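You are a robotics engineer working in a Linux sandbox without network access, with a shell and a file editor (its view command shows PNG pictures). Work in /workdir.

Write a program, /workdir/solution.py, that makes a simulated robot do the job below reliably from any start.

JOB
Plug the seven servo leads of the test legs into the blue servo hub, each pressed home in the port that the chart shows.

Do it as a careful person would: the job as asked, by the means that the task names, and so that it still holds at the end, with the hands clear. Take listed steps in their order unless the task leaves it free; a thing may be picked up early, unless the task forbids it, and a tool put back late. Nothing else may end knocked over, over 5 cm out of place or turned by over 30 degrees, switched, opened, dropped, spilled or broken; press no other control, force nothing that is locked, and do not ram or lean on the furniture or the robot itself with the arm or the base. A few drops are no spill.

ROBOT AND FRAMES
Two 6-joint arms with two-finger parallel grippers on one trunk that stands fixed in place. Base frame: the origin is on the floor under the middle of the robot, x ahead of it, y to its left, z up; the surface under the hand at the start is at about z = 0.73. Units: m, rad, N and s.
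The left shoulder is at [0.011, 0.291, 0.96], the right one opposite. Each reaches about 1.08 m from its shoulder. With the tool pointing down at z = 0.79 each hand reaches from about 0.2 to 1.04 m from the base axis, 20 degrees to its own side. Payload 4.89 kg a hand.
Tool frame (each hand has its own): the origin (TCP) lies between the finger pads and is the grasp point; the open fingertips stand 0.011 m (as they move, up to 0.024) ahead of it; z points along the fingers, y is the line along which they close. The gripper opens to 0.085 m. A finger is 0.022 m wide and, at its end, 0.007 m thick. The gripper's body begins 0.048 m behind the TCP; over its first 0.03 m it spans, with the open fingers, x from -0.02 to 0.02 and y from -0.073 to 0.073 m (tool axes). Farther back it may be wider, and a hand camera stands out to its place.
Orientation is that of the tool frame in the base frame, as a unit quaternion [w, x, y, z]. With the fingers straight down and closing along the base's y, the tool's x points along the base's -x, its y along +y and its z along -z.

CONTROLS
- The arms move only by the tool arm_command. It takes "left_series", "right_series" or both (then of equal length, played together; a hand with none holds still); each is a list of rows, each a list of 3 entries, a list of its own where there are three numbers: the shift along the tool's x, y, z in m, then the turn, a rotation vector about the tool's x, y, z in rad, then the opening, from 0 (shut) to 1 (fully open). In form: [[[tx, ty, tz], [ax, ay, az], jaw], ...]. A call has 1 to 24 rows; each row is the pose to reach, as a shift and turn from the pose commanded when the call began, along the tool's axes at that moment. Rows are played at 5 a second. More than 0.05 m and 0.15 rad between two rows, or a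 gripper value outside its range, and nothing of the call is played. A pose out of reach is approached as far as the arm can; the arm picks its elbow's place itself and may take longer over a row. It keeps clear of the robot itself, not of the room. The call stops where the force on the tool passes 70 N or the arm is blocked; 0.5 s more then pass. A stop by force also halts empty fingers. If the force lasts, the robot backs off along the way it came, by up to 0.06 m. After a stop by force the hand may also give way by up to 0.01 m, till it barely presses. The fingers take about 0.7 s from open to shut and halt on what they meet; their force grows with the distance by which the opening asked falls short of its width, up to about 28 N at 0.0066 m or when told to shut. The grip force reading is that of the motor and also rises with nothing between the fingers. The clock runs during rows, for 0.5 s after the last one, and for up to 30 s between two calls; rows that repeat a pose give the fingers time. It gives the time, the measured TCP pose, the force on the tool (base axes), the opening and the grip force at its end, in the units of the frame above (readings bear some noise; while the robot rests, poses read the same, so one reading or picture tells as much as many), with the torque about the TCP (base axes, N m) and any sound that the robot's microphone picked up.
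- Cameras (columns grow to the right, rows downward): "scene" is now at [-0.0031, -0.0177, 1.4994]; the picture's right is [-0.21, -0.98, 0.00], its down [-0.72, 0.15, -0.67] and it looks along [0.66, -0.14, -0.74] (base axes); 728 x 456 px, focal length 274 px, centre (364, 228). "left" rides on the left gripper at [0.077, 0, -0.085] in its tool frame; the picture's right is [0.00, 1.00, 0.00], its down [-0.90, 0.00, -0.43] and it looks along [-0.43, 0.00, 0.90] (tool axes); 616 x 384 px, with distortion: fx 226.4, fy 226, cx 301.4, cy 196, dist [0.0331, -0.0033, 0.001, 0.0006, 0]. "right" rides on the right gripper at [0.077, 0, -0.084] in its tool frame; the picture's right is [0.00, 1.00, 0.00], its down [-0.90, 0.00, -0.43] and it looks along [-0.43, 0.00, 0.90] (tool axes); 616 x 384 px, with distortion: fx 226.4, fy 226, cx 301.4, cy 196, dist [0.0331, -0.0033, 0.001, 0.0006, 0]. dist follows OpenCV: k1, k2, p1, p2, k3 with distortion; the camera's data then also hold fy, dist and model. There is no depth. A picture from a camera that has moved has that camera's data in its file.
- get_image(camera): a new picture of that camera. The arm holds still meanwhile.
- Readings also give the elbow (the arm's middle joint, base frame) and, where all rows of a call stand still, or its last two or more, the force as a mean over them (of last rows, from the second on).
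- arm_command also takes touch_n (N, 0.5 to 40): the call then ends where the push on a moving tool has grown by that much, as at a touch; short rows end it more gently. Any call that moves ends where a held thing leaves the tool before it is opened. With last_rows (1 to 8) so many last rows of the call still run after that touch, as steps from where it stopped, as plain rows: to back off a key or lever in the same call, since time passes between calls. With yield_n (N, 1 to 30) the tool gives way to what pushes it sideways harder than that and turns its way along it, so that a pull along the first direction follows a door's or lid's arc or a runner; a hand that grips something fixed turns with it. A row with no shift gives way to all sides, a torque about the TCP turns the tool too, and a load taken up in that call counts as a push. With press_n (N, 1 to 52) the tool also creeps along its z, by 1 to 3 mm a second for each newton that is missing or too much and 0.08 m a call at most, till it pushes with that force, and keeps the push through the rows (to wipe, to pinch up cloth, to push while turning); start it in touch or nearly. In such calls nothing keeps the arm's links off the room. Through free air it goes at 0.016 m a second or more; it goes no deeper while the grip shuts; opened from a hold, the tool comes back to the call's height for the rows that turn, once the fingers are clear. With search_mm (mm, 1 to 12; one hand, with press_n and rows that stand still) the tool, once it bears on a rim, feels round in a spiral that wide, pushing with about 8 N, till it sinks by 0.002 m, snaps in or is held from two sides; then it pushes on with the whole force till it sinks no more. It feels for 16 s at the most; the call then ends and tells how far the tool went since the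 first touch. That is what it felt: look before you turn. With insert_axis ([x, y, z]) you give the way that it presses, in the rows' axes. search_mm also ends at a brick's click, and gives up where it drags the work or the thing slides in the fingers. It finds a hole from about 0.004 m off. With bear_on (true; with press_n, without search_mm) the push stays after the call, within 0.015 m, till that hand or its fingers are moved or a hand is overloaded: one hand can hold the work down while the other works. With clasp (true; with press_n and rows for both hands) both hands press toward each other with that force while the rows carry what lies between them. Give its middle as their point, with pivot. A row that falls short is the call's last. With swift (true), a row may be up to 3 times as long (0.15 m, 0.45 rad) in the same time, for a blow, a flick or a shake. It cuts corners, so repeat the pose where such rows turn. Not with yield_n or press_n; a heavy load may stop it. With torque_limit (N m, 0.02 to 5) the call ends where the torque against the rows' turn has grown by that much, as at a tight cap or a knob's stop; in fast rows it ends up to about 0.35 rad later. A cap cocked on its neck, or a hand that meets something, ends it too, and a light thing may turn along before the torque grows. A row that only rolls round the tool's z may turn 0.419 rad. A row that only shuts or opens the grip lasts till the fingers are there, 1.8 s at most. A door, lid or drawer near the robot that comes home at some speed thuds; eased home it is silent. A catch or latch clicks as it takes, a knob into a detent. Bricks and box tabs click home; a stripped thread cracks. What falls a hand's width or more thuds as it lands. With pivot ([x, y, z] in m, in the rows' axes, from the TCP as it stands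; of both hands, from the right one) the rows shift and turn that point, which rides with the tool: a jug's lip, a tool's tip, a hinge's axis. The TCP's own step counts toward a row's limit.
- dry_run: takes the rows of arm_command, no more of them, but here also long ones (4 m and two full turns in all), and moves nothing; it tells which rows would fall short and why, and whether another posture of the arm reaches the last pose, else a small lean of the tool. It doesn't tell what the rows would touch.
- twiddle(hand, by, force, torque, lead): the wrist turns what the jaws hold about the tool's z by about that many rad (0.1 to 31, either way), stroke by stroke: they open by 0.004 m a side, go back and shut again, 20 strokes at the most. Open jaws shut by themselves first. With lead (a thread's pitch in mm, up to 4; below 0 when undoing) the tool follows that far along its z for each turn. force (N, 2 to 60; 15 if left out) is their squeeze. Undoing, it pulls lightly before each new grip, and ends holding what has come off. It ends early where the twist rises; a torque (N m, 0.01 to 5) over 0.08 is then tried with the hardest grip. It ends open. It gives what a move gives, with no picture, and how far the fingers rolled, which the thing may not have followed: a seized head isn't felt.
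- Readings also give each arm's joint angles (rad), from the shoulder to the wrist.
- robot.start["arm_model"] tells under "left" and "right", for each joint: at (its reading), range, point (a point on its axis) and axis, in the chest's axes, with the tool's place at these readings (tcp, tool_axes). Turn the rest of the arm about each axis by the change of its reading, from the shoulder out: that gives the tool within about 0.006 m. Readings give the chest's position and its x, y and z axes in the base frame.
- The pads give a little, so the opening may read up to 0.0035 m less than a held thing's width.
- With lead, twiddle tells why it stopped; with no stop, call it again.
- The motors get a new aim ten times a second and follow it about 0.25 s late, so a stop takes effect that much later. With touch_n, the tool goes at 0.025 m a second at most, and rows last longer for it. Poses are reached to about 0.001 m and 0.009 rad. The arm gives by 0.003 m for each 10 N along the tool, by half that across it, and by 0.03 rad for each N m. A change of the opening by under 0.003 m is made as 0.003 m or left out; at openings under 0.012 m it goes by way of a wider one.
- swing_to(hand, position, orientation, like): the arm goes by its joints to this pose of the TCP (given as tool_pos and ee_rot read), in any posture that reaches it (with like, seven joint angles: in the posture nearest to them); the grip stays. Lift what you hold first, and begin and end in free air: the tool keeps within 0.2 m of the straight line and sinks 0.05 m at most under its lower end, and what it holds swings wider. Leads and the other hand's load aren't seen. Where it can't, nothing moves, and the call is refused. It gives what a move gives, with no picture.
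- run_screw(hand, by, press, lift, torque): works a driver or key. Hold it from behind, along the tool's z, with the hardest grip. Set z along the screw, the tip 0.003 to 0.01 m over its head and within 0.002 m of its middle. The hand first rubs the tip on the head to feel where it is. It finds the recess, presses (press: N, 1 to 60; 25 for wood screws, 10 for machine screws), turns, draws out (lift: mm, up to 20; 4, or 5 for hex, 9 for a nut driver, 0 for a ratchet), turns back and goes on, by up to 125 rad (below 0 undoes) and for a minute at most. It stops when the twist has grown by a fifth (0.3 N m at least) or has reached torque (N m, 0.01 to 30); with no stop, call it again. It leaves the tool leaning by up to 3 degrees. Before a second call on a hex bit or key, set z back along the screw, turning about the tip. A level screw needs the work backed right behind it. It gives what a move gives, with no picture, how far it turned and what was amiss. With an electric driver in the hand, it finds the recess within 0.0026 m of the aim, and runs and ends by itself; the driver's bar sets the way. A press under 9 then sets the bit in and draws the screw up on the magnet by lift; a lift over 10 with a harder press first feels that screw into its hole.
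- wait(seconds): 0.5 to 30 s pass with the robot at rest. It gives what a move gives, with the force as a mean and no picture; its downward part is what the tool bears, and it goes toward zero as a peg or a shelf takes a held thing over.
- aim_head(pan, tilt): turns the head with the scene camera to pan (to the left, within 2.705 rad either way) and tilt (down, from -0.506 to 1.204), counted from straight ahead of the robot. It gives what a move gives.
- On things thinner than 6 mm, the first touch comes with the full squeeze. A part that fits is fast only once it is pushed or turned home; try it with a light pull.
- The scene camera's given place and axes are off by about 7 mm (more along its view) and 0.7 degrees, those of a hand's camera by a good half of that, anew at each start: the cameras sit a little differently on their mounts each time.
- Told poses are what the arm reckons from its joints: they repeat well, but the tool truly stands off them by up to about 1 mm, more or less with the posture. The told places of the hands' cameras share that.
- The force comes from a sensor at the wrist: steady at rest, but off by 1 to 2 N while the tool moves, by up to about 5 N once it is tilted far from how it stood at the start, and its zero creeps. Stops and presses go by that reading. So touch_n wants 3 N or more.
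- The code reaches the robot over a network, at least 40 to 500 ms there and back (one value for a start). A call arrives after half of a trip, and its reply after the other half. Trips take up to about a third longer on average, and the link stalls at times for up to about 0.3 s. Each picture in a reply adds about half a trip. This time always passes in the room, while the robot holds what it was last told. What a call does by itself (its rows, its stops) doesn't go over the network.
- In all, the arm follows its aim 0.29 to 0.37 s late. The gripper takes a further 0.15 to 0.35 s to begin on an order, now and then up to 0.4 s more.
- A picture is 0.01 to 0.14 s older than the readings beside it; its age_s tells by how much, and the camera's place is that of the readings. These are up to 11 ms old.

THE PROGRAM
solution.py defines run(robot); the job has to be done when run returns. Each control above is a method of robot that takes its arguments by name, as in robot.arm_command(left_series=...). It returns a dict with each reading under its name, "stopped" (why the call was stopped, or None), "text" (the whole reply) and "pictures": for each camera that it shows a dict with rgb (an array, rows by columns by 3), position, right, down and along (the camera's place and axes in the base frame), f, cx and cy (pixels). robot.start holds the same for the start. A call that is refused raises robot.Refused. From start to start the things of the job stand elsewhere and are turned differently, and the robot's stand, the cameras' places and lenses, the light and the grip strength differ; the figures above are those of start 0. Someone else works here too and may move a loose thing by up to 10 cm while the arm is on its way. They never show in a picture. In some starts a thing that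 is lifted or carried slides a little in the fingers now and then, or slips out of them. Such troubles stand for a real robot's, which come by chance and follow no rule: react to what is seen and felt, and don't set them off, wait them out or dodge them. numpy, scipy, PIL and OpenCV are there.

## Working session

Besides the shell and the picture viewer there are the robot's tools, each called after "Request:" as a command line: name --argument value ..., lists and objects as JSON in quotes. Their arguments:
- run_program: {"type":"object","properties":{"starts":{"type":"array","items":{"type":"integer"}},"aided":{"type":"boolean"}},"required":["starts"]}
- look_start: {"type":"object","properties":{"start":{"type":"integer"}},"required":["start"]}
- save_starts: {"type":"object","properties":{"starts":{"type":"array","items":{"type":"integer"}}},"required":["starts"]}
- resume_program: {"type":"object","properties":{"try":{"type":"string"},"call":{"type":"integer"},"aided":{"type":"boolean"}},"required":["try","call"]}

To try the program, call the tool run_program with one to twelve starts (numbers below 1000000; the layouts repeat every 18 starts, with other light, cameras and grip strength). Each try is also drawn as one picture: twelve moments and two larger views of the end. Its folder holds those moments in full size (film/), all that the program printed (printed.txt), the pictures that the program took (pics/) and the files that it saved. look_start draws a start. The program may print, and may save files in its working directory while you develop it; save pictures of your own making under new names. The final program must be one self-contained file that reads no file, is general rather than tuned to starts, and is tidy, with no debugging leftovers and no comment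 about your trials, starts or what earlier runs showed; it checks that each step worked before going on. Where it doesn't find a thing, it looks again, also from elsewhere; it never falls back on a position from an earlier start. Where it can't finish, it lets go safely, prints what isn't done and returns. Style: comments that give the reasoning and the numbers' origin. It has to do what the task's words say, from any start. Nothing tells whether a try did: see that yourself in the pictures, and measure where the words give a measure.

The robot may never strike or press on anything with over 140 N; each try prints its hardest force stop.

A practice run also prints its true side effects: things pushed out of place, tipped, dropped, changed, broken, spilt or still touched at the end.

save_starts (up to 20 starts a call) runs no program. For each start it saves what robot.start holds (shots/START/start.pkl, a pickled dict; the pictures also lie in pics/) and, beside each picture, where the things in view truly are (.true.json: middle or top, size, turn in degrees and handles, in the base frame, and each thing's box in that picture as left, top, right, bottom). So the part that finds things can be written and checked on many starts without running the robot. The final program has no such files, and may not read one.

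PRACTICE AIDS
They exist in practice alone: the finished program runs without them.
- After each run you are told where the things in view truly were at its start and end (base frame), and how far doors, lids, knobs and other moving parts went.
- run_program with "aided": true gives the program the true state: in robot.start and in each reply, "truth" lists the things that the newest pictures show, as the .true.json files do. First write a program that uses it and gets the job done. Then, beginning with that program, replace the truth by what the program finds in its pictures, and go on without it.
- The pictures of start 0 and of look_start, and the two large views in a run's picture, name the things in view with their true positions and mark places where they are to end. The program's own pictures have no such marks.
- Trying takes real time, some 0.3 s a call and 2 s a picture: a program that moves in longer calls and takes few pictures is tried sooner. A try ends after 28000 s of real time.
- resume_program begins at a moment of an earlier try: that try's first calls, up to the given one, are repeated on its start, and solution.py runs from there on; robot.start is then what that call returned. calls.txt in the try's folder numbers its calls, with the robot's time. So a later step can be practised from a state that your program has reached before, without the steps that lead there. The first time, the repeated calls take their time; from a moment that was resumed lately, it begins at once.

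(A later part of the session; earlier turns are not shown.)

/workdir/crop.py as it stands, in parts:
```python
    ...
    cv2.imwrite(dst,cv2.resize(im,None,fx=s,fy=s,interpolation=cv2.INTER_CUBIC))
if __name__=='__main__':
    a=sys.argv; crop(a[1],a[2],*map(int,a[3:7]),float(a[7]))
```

View /workdir/v/sheet0.png

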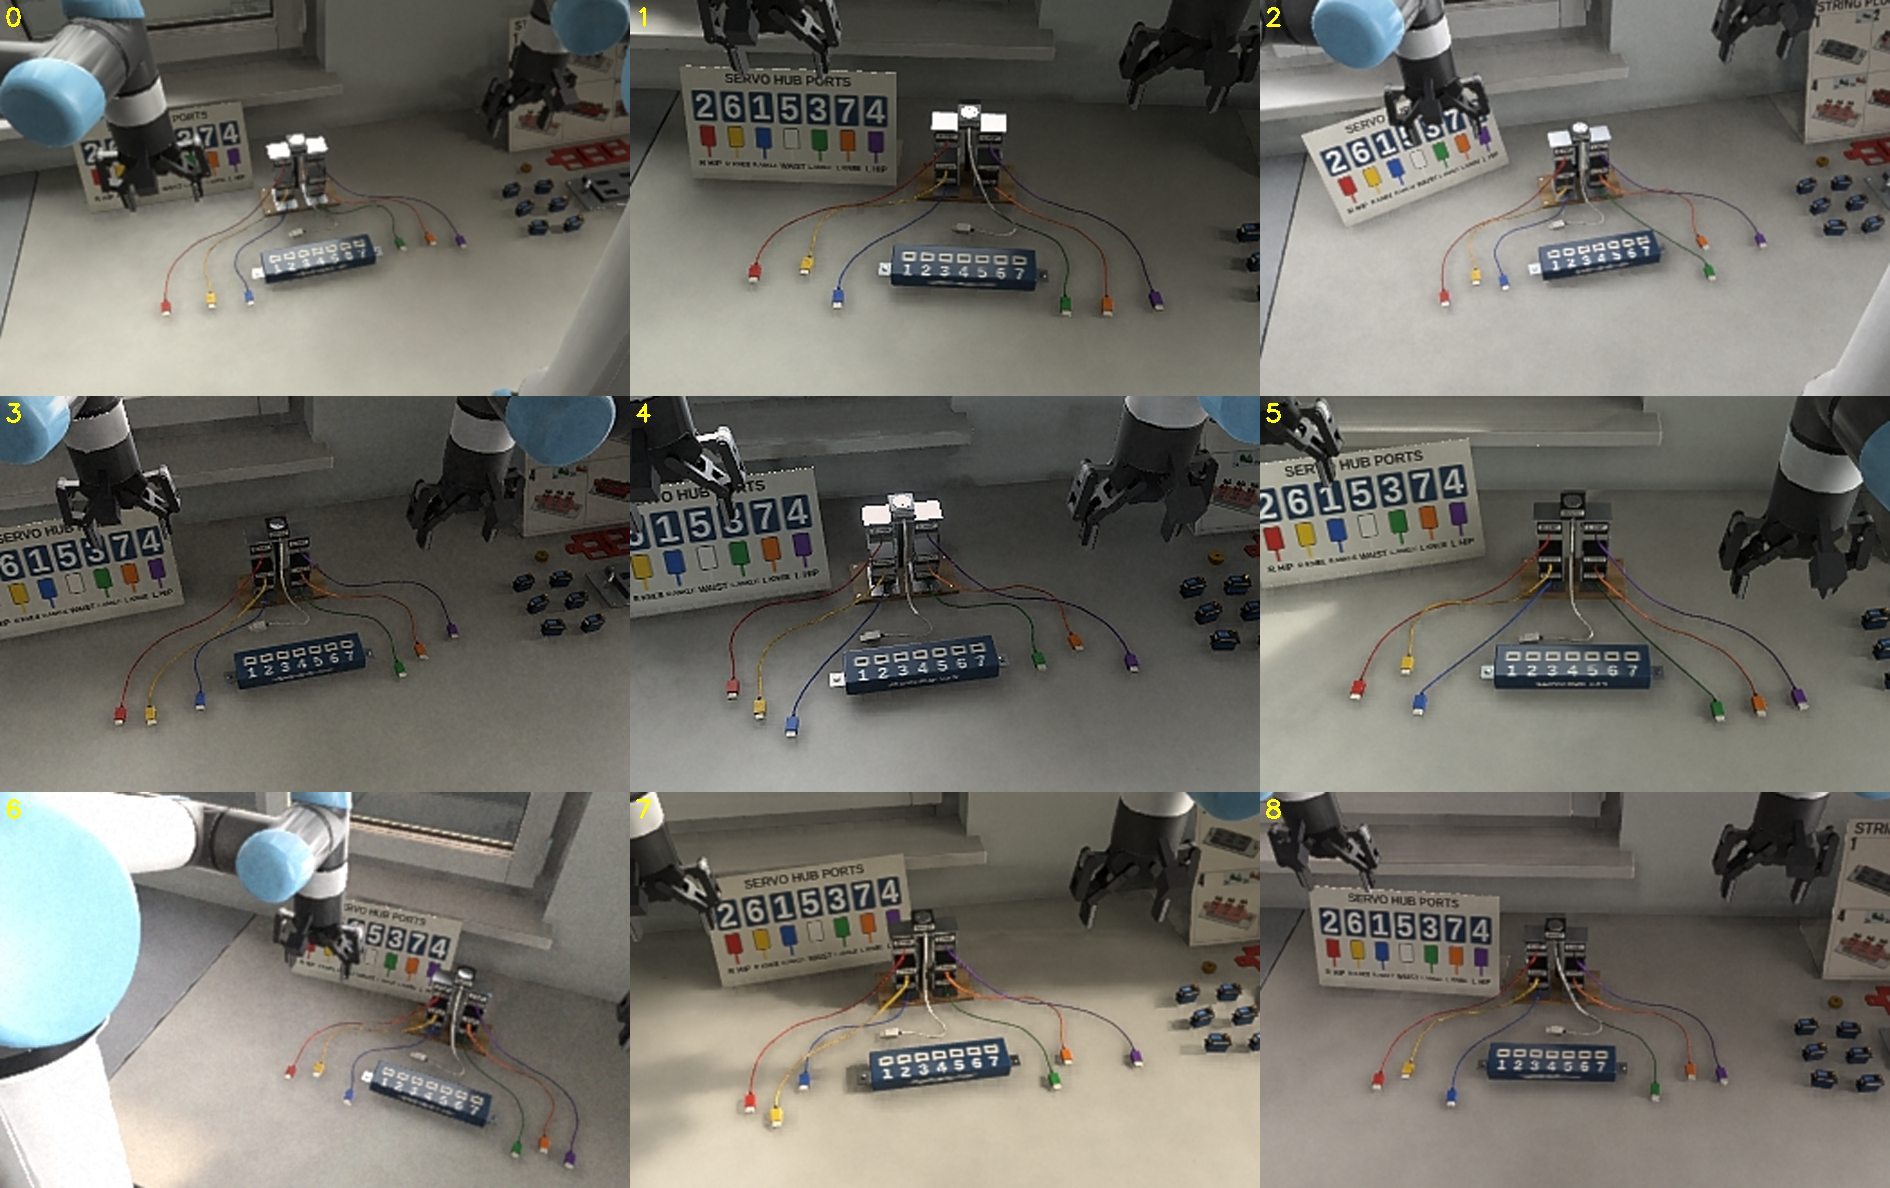

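View /workdir/v/sheet1.png

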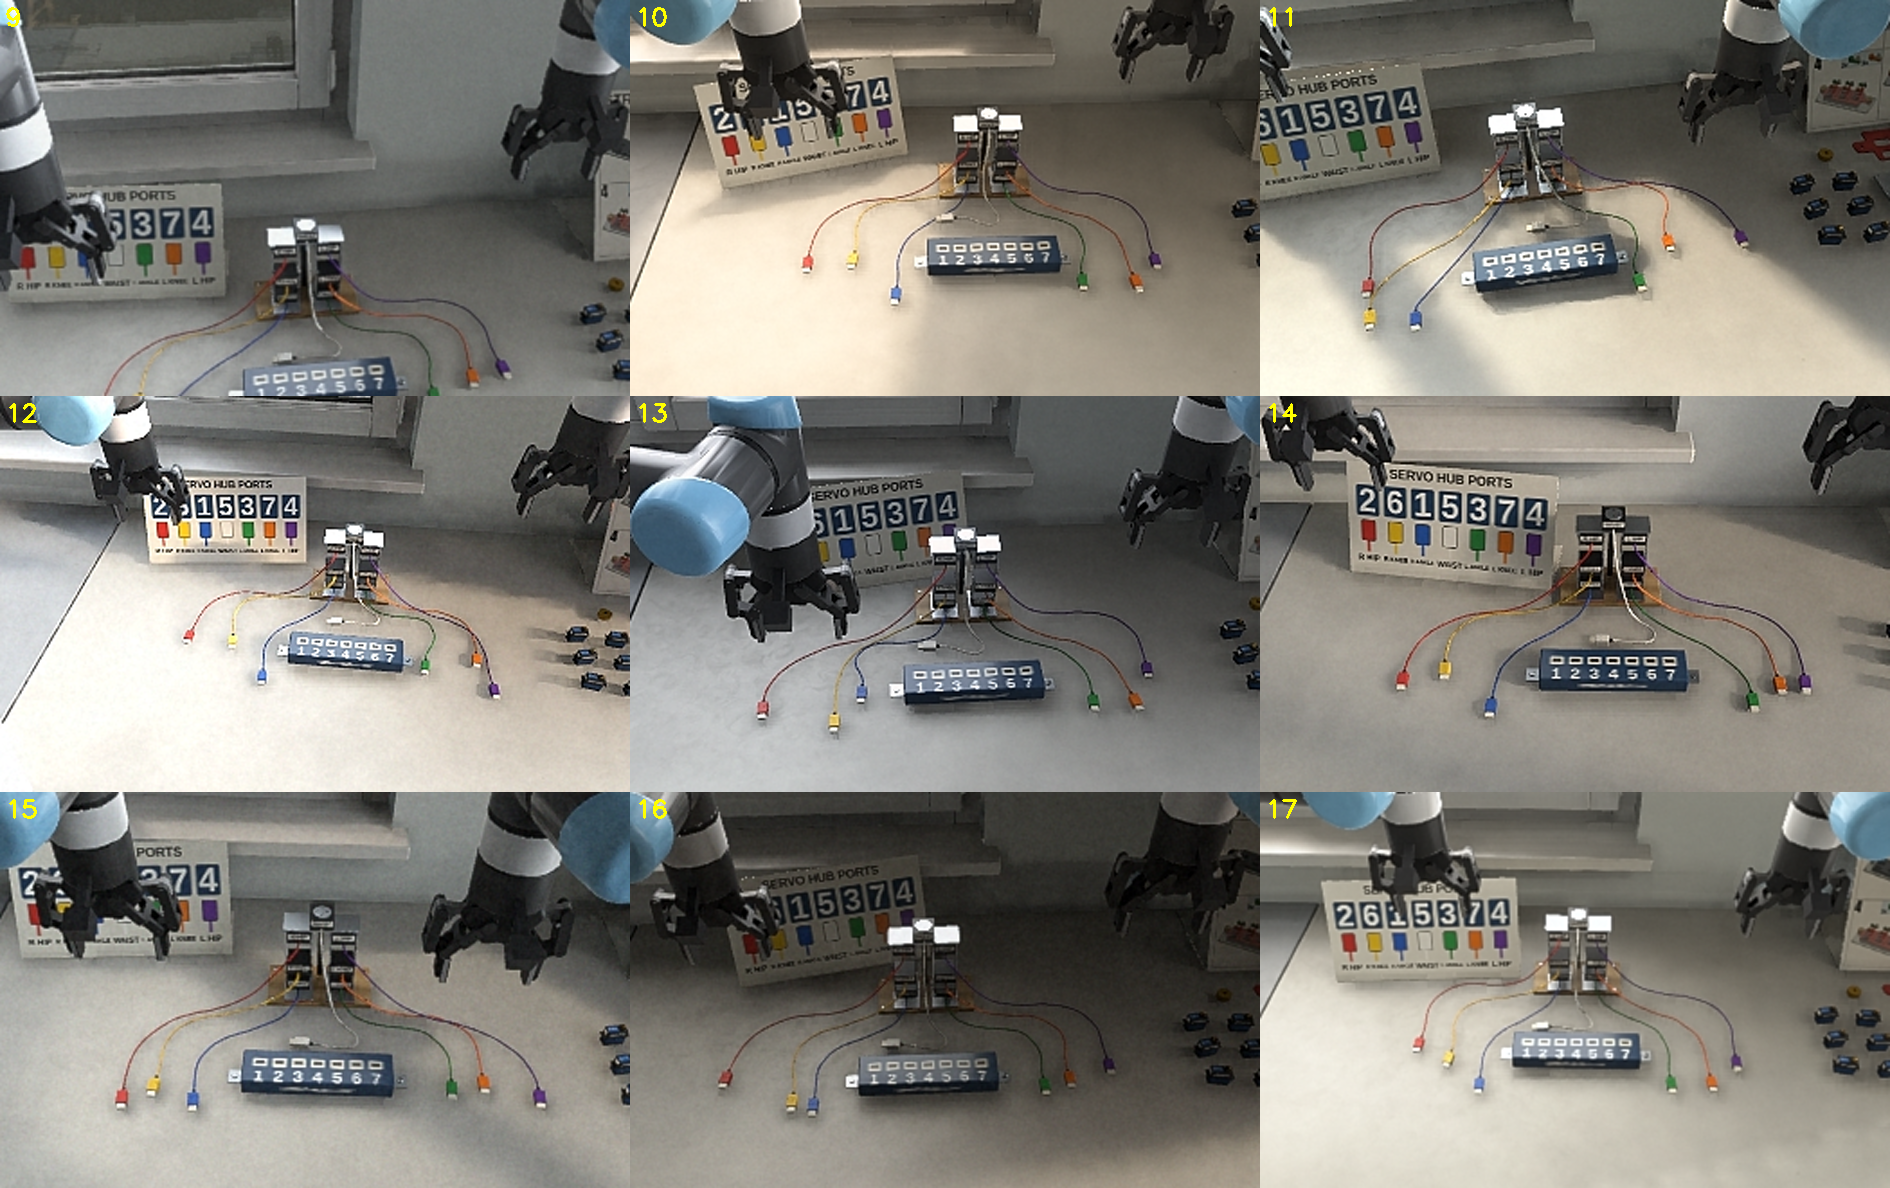

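```bash
cd /workdir; cat > lib0.py <<'E'
import numpy as np, pickle, time
from scipy.spatial.transform import Rotation as Rot
def quat_R(q): return Rot.from_quat([q[1],q[2],q[3],q[0]]).as_matrix()
def R_quat(R):
    q=Rot.from_matrix(R).as_quat(); return [float(q[3]),float(q[0]),float(q[1]),float(q[2])]
def rv(v): return Rot.from_rotvec(np.asarray(v,float)).as_matrix()
DOWN=np.diag([-1.,1.,-1.])
def ori(yaw=0,lean=0,roll=0):
    # lean>0: fingers point away from the robot (camera goes low)
    return rv([0,0,np.radians(yaw)])@rv([0,-np.radians(lean),0])@rv([np.radians(roll),0,0])@DOWN
class Bot:
    def __init__(s,robot):
        s.r=robot; s.st=robot.start; s.jaw={h:min(1.,s.st[h+'_opening']/0.085) for h in('left','right')}; s.log=[]
    def pose(s,h): return np.array(s.st[h+'_tool_pos']),quat_R(s.st[h+'_ee_rot'])
    def move(s,h,p=None,R=None,jaw=None,step=0.04,ang=0.13,**kw):
        p0,R0=s.pose(h)
        p=p0 if p is None else np.array(p,float); R=R0 if R is None else R
        if jaw is not None: s.jaw[h]=jaw
        while True:
            p0,R0=s.pose(h)
            d=R0.T@(p-p0); w=Rot.from_matrix(R0.T@R).as_rotvec()
            n=int(max(1,np.ceil(np.linalg.norm(d)/step),np.ceil(np.linalg.norm(w)/ang)))
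            rows=[[(d*k/n).tolist(),(w*k/n).tolist(),s.jaw[h]] for k in range(1,min(n,24)+1)]
            s.st=s.r.arm_command(**{h+'_series':rows},**kw)
            if s.st['stopped']: print('STOP',s.st['stopped']); break
            if n<=24: break
        p1,R1=s.pose(h)
        print(h,'t=%.1f'%s.st['time_s'],'err mm',np.round((p1-p)*1000,1),'deg',np.round(np.degrees(Rot.from_matrix(R1@R.T).as_rotvec()),2),'F',s.st[h+'_wrist_force'],'open',s.st[h+'_opening'],'q',s.st[h+'_joint angles'])
        return s.st
    def look(s,c,tag=''):
        s.st=s.r.get_image(camera=c)
        s.log.append((tag,c,s.st))
        return s.st['pictures'][c]
    def save(s): pickle.dump(s.log,open('log.pkl','wb'))
E
cat lib0.py > solution.py; cat >> solution.py <<'E'
def run(robot):
    b=Bot(robot)
    print(robot.start.get('truth'))
    b.move('right',[0.5,-0.4,1.05])
    print(b.st.keys()); print(b.st['text'])
    b.move('left',[0.55,0.0,0.95],ori(0,0)); b.look('left')
    print(b.st.keys()); print(b.st['text'])
    b.move('left',[0.54,0.0,0.83],ori(0,-20)); b.look('left')
    b.move('left',[0.53,0.03,0.80],ori(0,-20)); b.look('left')
    b.move('left',[0.56,0.0,0.80],ori(0,0)); b.look('left')
    b.move('left',[0.56,0.0,0.81],ori(0,30)); b.look('left');b.look('scene')
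    b.move('left',[0.50,0.186,0.80],ori(0,30)); 
    b.move('left',[0.53,0.186,0.765],ori(0,20)); b.look('left')
    b.move('left',[0.49,0.186,0.765],ori(0,-30)); b.look('left')
    b.move('left',[0.49,0.186,0.765],ori(0,-45)); b.look('left');b.look('scene')
    b.save()
E
```

```text
(no output)
```

Request:
run_program --starts '[1]' --aided true

```text
start 1: the program crashed; ended at 4 s after 3 calls; force stops 0; side effects: none; picture: runs/003_start1/film.png
truly, at the start (base frame, m): red lead middle [0.661, 0.186, 0.761]; red plug middle [0.531, 0.322, 0.735], turned 96.0 degrees; yellow lead middle [0.661, 0.155, 0.747]; yellow plug middle [0.549, 0.244, 0.735], turned 86.0 degrees; blue lead middle [0.619, 0.116, 0.735]; blue plug middle [0.491, 0.186, 0.735], turned 96.0 degrees; white lead middle [0.668, -0.035, 0.781]; white plug middle [0.635, 0.003, 0.735], turned -6.0 degrees; green lead middle [0.624, -0.111, 0.735]; green plug middle [0.495, -0.153, 0.735], turned 88.0 degrees; orange lead middle [0.633, -0.147, 0.747]; orange plug middle [0.497, -0.214, 0.735], turned 85.0 degrees; purple lead middle [0.66, -0.174, 0.759]; purple plug middle [0.511, -0.288, 0.735], turned 97.0 degrees; port chart middle [0.79, 0.302, 0.815], turned -90.0 degrees; mini servo middle [0.584, -0.46, 0.749], turned -78.0 degrees
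truly, at the end (base frame, m): red lead middle [0.661, 0.186, 0.761]; red plug middle [0.531, 0.322, 0.735], turned 96.0 degrees; yellow lead middle [0.661, 0.155, 0.747]; yellow plug middle [0.549, 0.244, 0.735], turned 86.0 degrees; blue lead middle [0.619, 0.116, 0.735]; blue plug middle [0.491, 0.186, 0.735], turned 96.0 degrees; white lead middle [0.668, -0.035, 0.781]; white plug middle [0.635, 0.003, 0.735], turned -6.0 degrees; green lead middle [0.624, -0.111, 0.735]; green plug middle [0.495, -0.153, 0.735], turned 88.0 degrees; orange lead middle [0.633, -0.147, 0.747]; orange plug middle [0.497, -0.214, 0.735], turned 85.0 degrees; purple lead middle [0.66, -0.174, 0.759]; purple plug middle [0.511, -0.288, 0.735], turned 97.0 degrees; mini servo middle [0.526, -0.46, 0.749], turned -99.0 degrees; mini servo middle [0.584, -0.46, 0.749], turned -78.0 degrees
], 'size': [0.36, 0.12, 0.17], 'yaw': -90.0, 'tilt': 0, 'foot_top_z': [0.73, 0.9]}, {'name': 'mini servo', 'centre': [0.584, -0.46, 0.749], 'size': [0.043, 0.016, 0.038], 'yaw': -78.0, 'tilt': 0, 'foot_top_z': [0.73, 0.768]}]
right t=1.8 err mm [0.  0.1 0.2] deg [ 0.23 -0.23  0.  ] F [-0.2, 0.4, 0.3] open 0.085 q [-0.265, -0.148, 0.0, 1.946, 1.799, 1.567, -0.265]
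dict_keys(['stopped', 'text', 'time_s', 'left_tool_pos', 'left_ee_rot', 'left_wrist_force', 'left_torque', 'left_opening', 'left_gripper_force', 'left_joint angles', 'left_elbow', 'right_tool_pos', 'right_ee_rot', 'right_wrist_force', 'right_torque', 'right_opening', 'right_gripper_force', 'right_joint angles', 'right_elbow', "right joints allow a turn about the tool's z of", 'chest position', 'chest axes', 'head pan, tilt', 'truth', 'pictures'])
time_s: 1.8
left_tool_pos: [0.5851, 0.2217, 1.0763]
left_ee_rot: [0.0, 0.0, 1.0, 0.0]
left_wrist_force: [0.1, -0.7, 0.1]
left_torque: [0.1, 0.01, 0.01]
left_opening: 0.085
left_gripper_force: 0.1
left_joint angles: [0.12, 0.138, 0.0, 1.593, 1.731, 1.571, 0.12]
left_elbow: [0.117, 0.4061, 1.3809]
right_tool_pos: [0.5, -0.3999, 1.0502]
right_ee_rot: [0.002, 0.0, 1.0, 0.002]
right_wrist_force: [-0.2, 0.4, 0.3]
right_torque: [-0.05, -0.01, -0.01]
right_opening: 0.085
right_gripper_force: 0.1
right_joint angles: [-0.265, -0.148, 0.0, 1.946, 1.799, 1.567, -0.265]
right_elbow: [0.001, -0.397, 1.3798]
right joints allow a turn about the tool's z of: [3.316, -2.793]
chest position: [0.0, 0.0, 0.96]
chest axes: [[1.0, -0.0001, 0.0], [0.0001, 1.0, 0.0], [0.0, 0.0, 1.0]]
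head pan, tilt: [0.049, 0.874]
left t=4.1 err mm [-0.6 -0.3 -0.3] deg [0.11 0.   0.  ] F [0.6, -1.0, 0.1] open 0.085 q [0.501, 0.417, 0.0, 1.564, 1.979, 1.573, 0.501]
dict_keys(['stopped', 'text', 'taken', 'truth', 'pictures'])
taken
Traceback (most recent call last):
  File "solution.py", line 42, in run
    b.move('left',[0.54,0.0,0.83],ori(0,-20)); b.look('left')
    ~~~~~~^^^^^^^^^^^^^^^^^^^^^^^^^^^^^^^^^^^
  File "solution.py", line 16, in move
    p0,R0=s.pose(h)
          ~~~~~~^^^
  File "solution.py", line 14, in pose
    def pose(s,h): return np.array(s.st[h+'_tool_pos']),quat_R(s.st[h+'_ee_rot'])
                                   ~~~~^^^^^^^^^^^^^^^
KeyError: 'left_tool_pos'
```

```bash
cd /workdir; python3 - <<'E'
s=open('lib0.py').read()
old=s[s.index("    def look"):s.index("    def save")]
new='''    def look(s,c,tag=''):
        g=s.r.get_image(camera=c)
        s.log.append((tag,c,{k:v for k,v in s.st.items() if k!='pictures'},g))
        return g['pictures'][c]
'''
sol=open('solution.py').read().replace(old,new).replace("    print(b.st.keys()); print(b.st['text'])\n","").replace("    print(robot.start.get('truth'))\n","")
open('lib0.py','w').write(s.replace(old,new)); open('solution.py','w').write(sol)
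E
```

```text
(no output)
```

Request:
run_program --starts '[1]' --aided true

```text
start 1: the program ran to its end; ended at 21 s after 20 calls; force stops 0; side effects: none; picture: runs/004_start1/film.png
truly, at the start (base frame, m): red lead middle [0.661, 0.186, 0.761]; red plug middle [0.531, 0.322, 0.735], turned 96.0 degrees; yellow lead middle [0.661, 0.155, 0.747]; yellow plug middle [0.549, 0.244, 0.735], turned 86.0 degrees; blue lead middle [0.619, 0.116, 0.735]; blue plug middle [0.491, 0.186, 0.735], turned 96.0 degrees; white lead middle [0.668, -0.035, 0.781]; white plug middle [0.635, 0.003, 0.735], turned -6.0 degrees; green lead middle [0.624, -0.111, 0.735]; green plug middle [0.495, -0.153, 0.735], turned 88.0 degrees; orange lead middle [0.633, -0.147, 0.747]; orange plug middle [0.497, -0.214, 0.735], turned 85.0 degrees; purple lead middle [0.66, -0.174, 0.759]; purple plug middle [0.511, -0.288, 0.735], turned 97.0 degrees; port chart middle [0.79, 0.302, 0.815], turned -90.0 degrees; mini servo middle [0.584, -0.46, 0.749], turned -78.0 degrees
truly, at the end (base frame, m): red lead middle [0.661, 0.186, 0.761]; red plug middle [0.531, 0.322, 0.735], turned 96.0 degrees; yellow lead middle [0.661, 0.155, 0.747]; yellow plug middle [0.549, 0.244, 0.735], turned 86.0 degrees; blue lead middle [0.619, 0.116, 0.735]; blue plug middle [0.491, 0.186, 0.735], turned 96.0 degrees; white lead middle [0.668, -0.035, 0.781]; white plug middle [0.635, 0.003, 0.735], turned -6.0 degrees; green lead middle [0.624, -0.111, 0.735]; green plug middle [0.495, -0.153, 0.735], turned 88.0 degrees; orange lead middle [0.633, -0.147, 0.747]; orange plug middle [0.497, -0.214, 0.735], turned 85.0 degrees; purple lead middle [0.66, -0.174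, 0.759]; purple plug middle [0.511, -0.288, 0.735], turned 97.0 degrees; mini servo middle [0.526, -0.46, 0.749], turned -99.0 degrees; port chart middle [0.79, 0.302, 0.815], turned -90.0 degrees
right t=1.8 err mm [-0.2  0.1 -0.2] deg [ 0.23 -0.23  0.  ] F [-0.2, 0.5, -0.2] open 0.085 q [-0.265, -0.15, 0.0, 1.948, 1.801, 1.567, -0.265]
left t=4.1 err mm [-0.1 -0.6 -0.2] deg [0.11 0.   0.  ] F [1.0, -1.1, 0.2] open 0.085 q [0.501, 0.419, 0.0, 1.562, 1.979, 1.573, 0.501]
left t=6.1 err mm [0.4 0.5 0.4] deg [-0.23  0.04  0.04] F [-0.3, -0.2, 0.1] open 0.085 q [0.447, 0.66, 0.0, 1.468, 1.812, 1.419, 0.421]
left t=7.6 err mm [-0.5 -0.5  0.4] deg [ 0.11 -0.08 -0.02] F [0.1, -1.4, 0.0] open 0.085 q [0.417, 0.651, 0.0, 1.576, 1.904, 1.435, 0.394]
left t=9.4 err mm [0.5 0.7 0. ] deg [0.   0.23 0.11] F [0.5, 0.3, 0.7] open 0.085 q [0.49, 0.625, 0.0, 1.681, 2.302, 1.569, 0.49]
left t=11.6 err mm [-0.7 -0.5 -0.2] deg [-0.33 -0.13 -0.09] F [1.3, 0.0, 0.2] open 0.085 q [0.597, 0.62, 0.0, 1.953, 3.021, 1.85, 0.531]
left t=14.2 err mm [0.5 0.5 0.9] deg [ 0.17 -0.27 -0.19] F [1.0, 0.2, 0.0] open 0.085 q [0.286, 0.457, 0.0, 2.435, 3.4, 1.714, 0.244]
left t=15.5 err mm [-0.8  0.5 -0.2] deg [0.34 0.19 0.06] F [1.6, 0.0, 0.3] open 0.085 q [0.244, 0.515, 0.0, 2.292, 3.142, 1.658, 0.229]
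left t=18.1 err mm [ 1.  -0.3  0.3] deg [-0.47 -0.09  0.01] F [0.1, -1.3, 0.9] open 0.085 q [0.175, 0.581, 0.0, 1.824, 1.892, 1.478, 0.147]
left t=19.8 err mm [-0.3 -0.7 -0.1] deg [ 0.32  0.03 -0.13] F [-0.9, -1.3, 0.3] open 0.085 q [0.164, 0.717, 0.0, 1.627, 1.566, 1.459, 0.119]
```

```bash
cd /workdir; ls runs/004_start1 runs/004_start1/pics; cat runs/004_start1/calls.txt; cat > sheet.py <<'E'
import sys,cv2,numpy as np
def sheet(files,dst,cols=3,s=1.0,box=None):
    ims=[]
    for f in files:
        im=cv2.imread(f) if isinstance(f,str) else f
        if box: im=im[box[1]:box[3],box[0]:box[2]]
        im=cv2.resize(im,None,fx=s,fy=s,interpolation=cv2.INTER_CUBIC)
        if isinstance(f,str): cv2.putText(im,f.split('/')[-1][:-4],(3,14),0,0.5,(0,255,255),1)
        ims.append(im)
    h=max(i.shape[0] for i in ims); w=max(i.shape[1] for i in ims)
    rows=(len(ims)+cols-1)//cols
    out=np.zeros((rows*h,cols*w,3),np.uint8)
    for k,i in enumerate(ims): out[k//cols*h:k//cols*h+i.shape[0],k%cols*w:k%cols*w+i.shape[1]]=i
    cv2.imwrite(dst,out)
if __name__=='__main__':
    a=sys.argv; box=None
    if a[4].count(',')==3: box=list(map(int,a.pop(4).split(',')))
    sheet(a[4:],a[1],int(a[2]),float(a[3]),box)
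E
python3 sheet.py v/a.png 3 1 runs/004_start1/pics/*left.png
```

```text
runs/004_start1:
calls.txt
film
film.png
log.pkl
pics
printed.txt
solution.py

runs/004_start1/pics:
000_left.json
000_left.png
000_right.json
000_right.png
000_scene.json
000_scene.png
003_left.json
003_left.png
006_left.json
006_left.png
008_left.json
008_left.png
010_left.json
010_left.png
013_left.json
013_left.png
014_scene.json
014_scene.png
017_left.json
017_left.png
020_left.json
020_left.png
022_left.json
022_left.png
023_scene.json
023_scene.png
1 1.8 s arm_command
2 4.1 s arm_command
3 4.3 s get_image
4 6.1 s arm_command
5 6.2 s get_image
6 7.6 s arm_command
7 7.9 s get_image
8 9.4 s arm_command
9 9.7 s get_image
10 11.6 s arm_command
11 11.8 s get_image
12 12.2 s get_image
13 14.2 s arm_command
14 15.5 s arm_command
15 15.7 s get_image
16 18.1 s arm_command
17 18.3 s get_image
18 19.8 s arm_command
19 20.1 s get_image
20 20.4 s get_image
```

View /workdir/v/a.png

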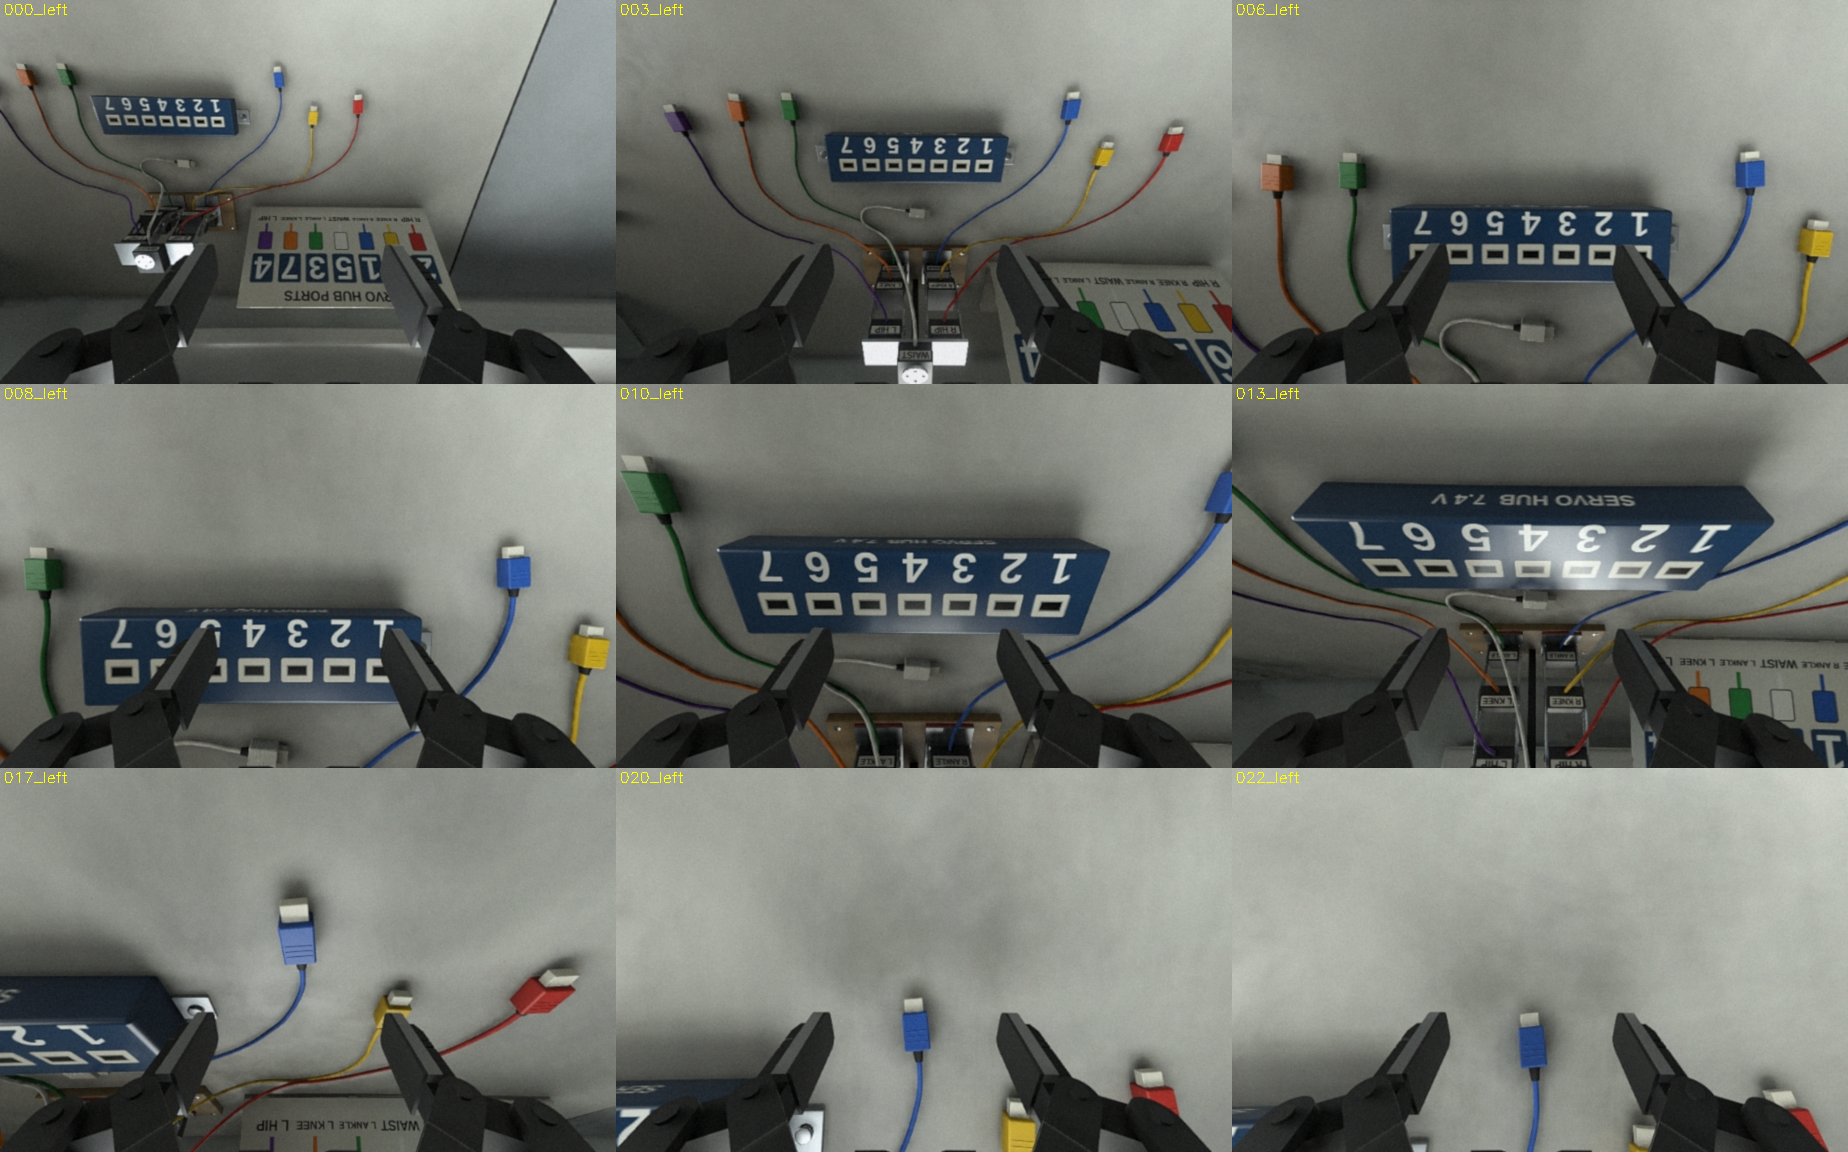

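```bash
cd /workdir; python3 - <<'E'
import cv2,numpy as np
from sheet import sheet
P='runs/004_start1/pics/'
def c(f,x,y,w,h,s): return cv2.resize(cv2.imread(P+f+'.png')[y:y+h,x:x+w],None,fx=s,fy=s,interpolation=cv2.INTER_CUBIC)
sheet([c('010_left',230,160,140,100,6),c('017_left',230,115,140,100,6),c('017_left',470,170,140,100,6),c('020_left',230,215,140,100,6)],'v/a.png',2)
sheet([P+'014_scene.png',P+'023_scene.png'],'v/b.png',1,2)
E
```

```text
(no output)
```

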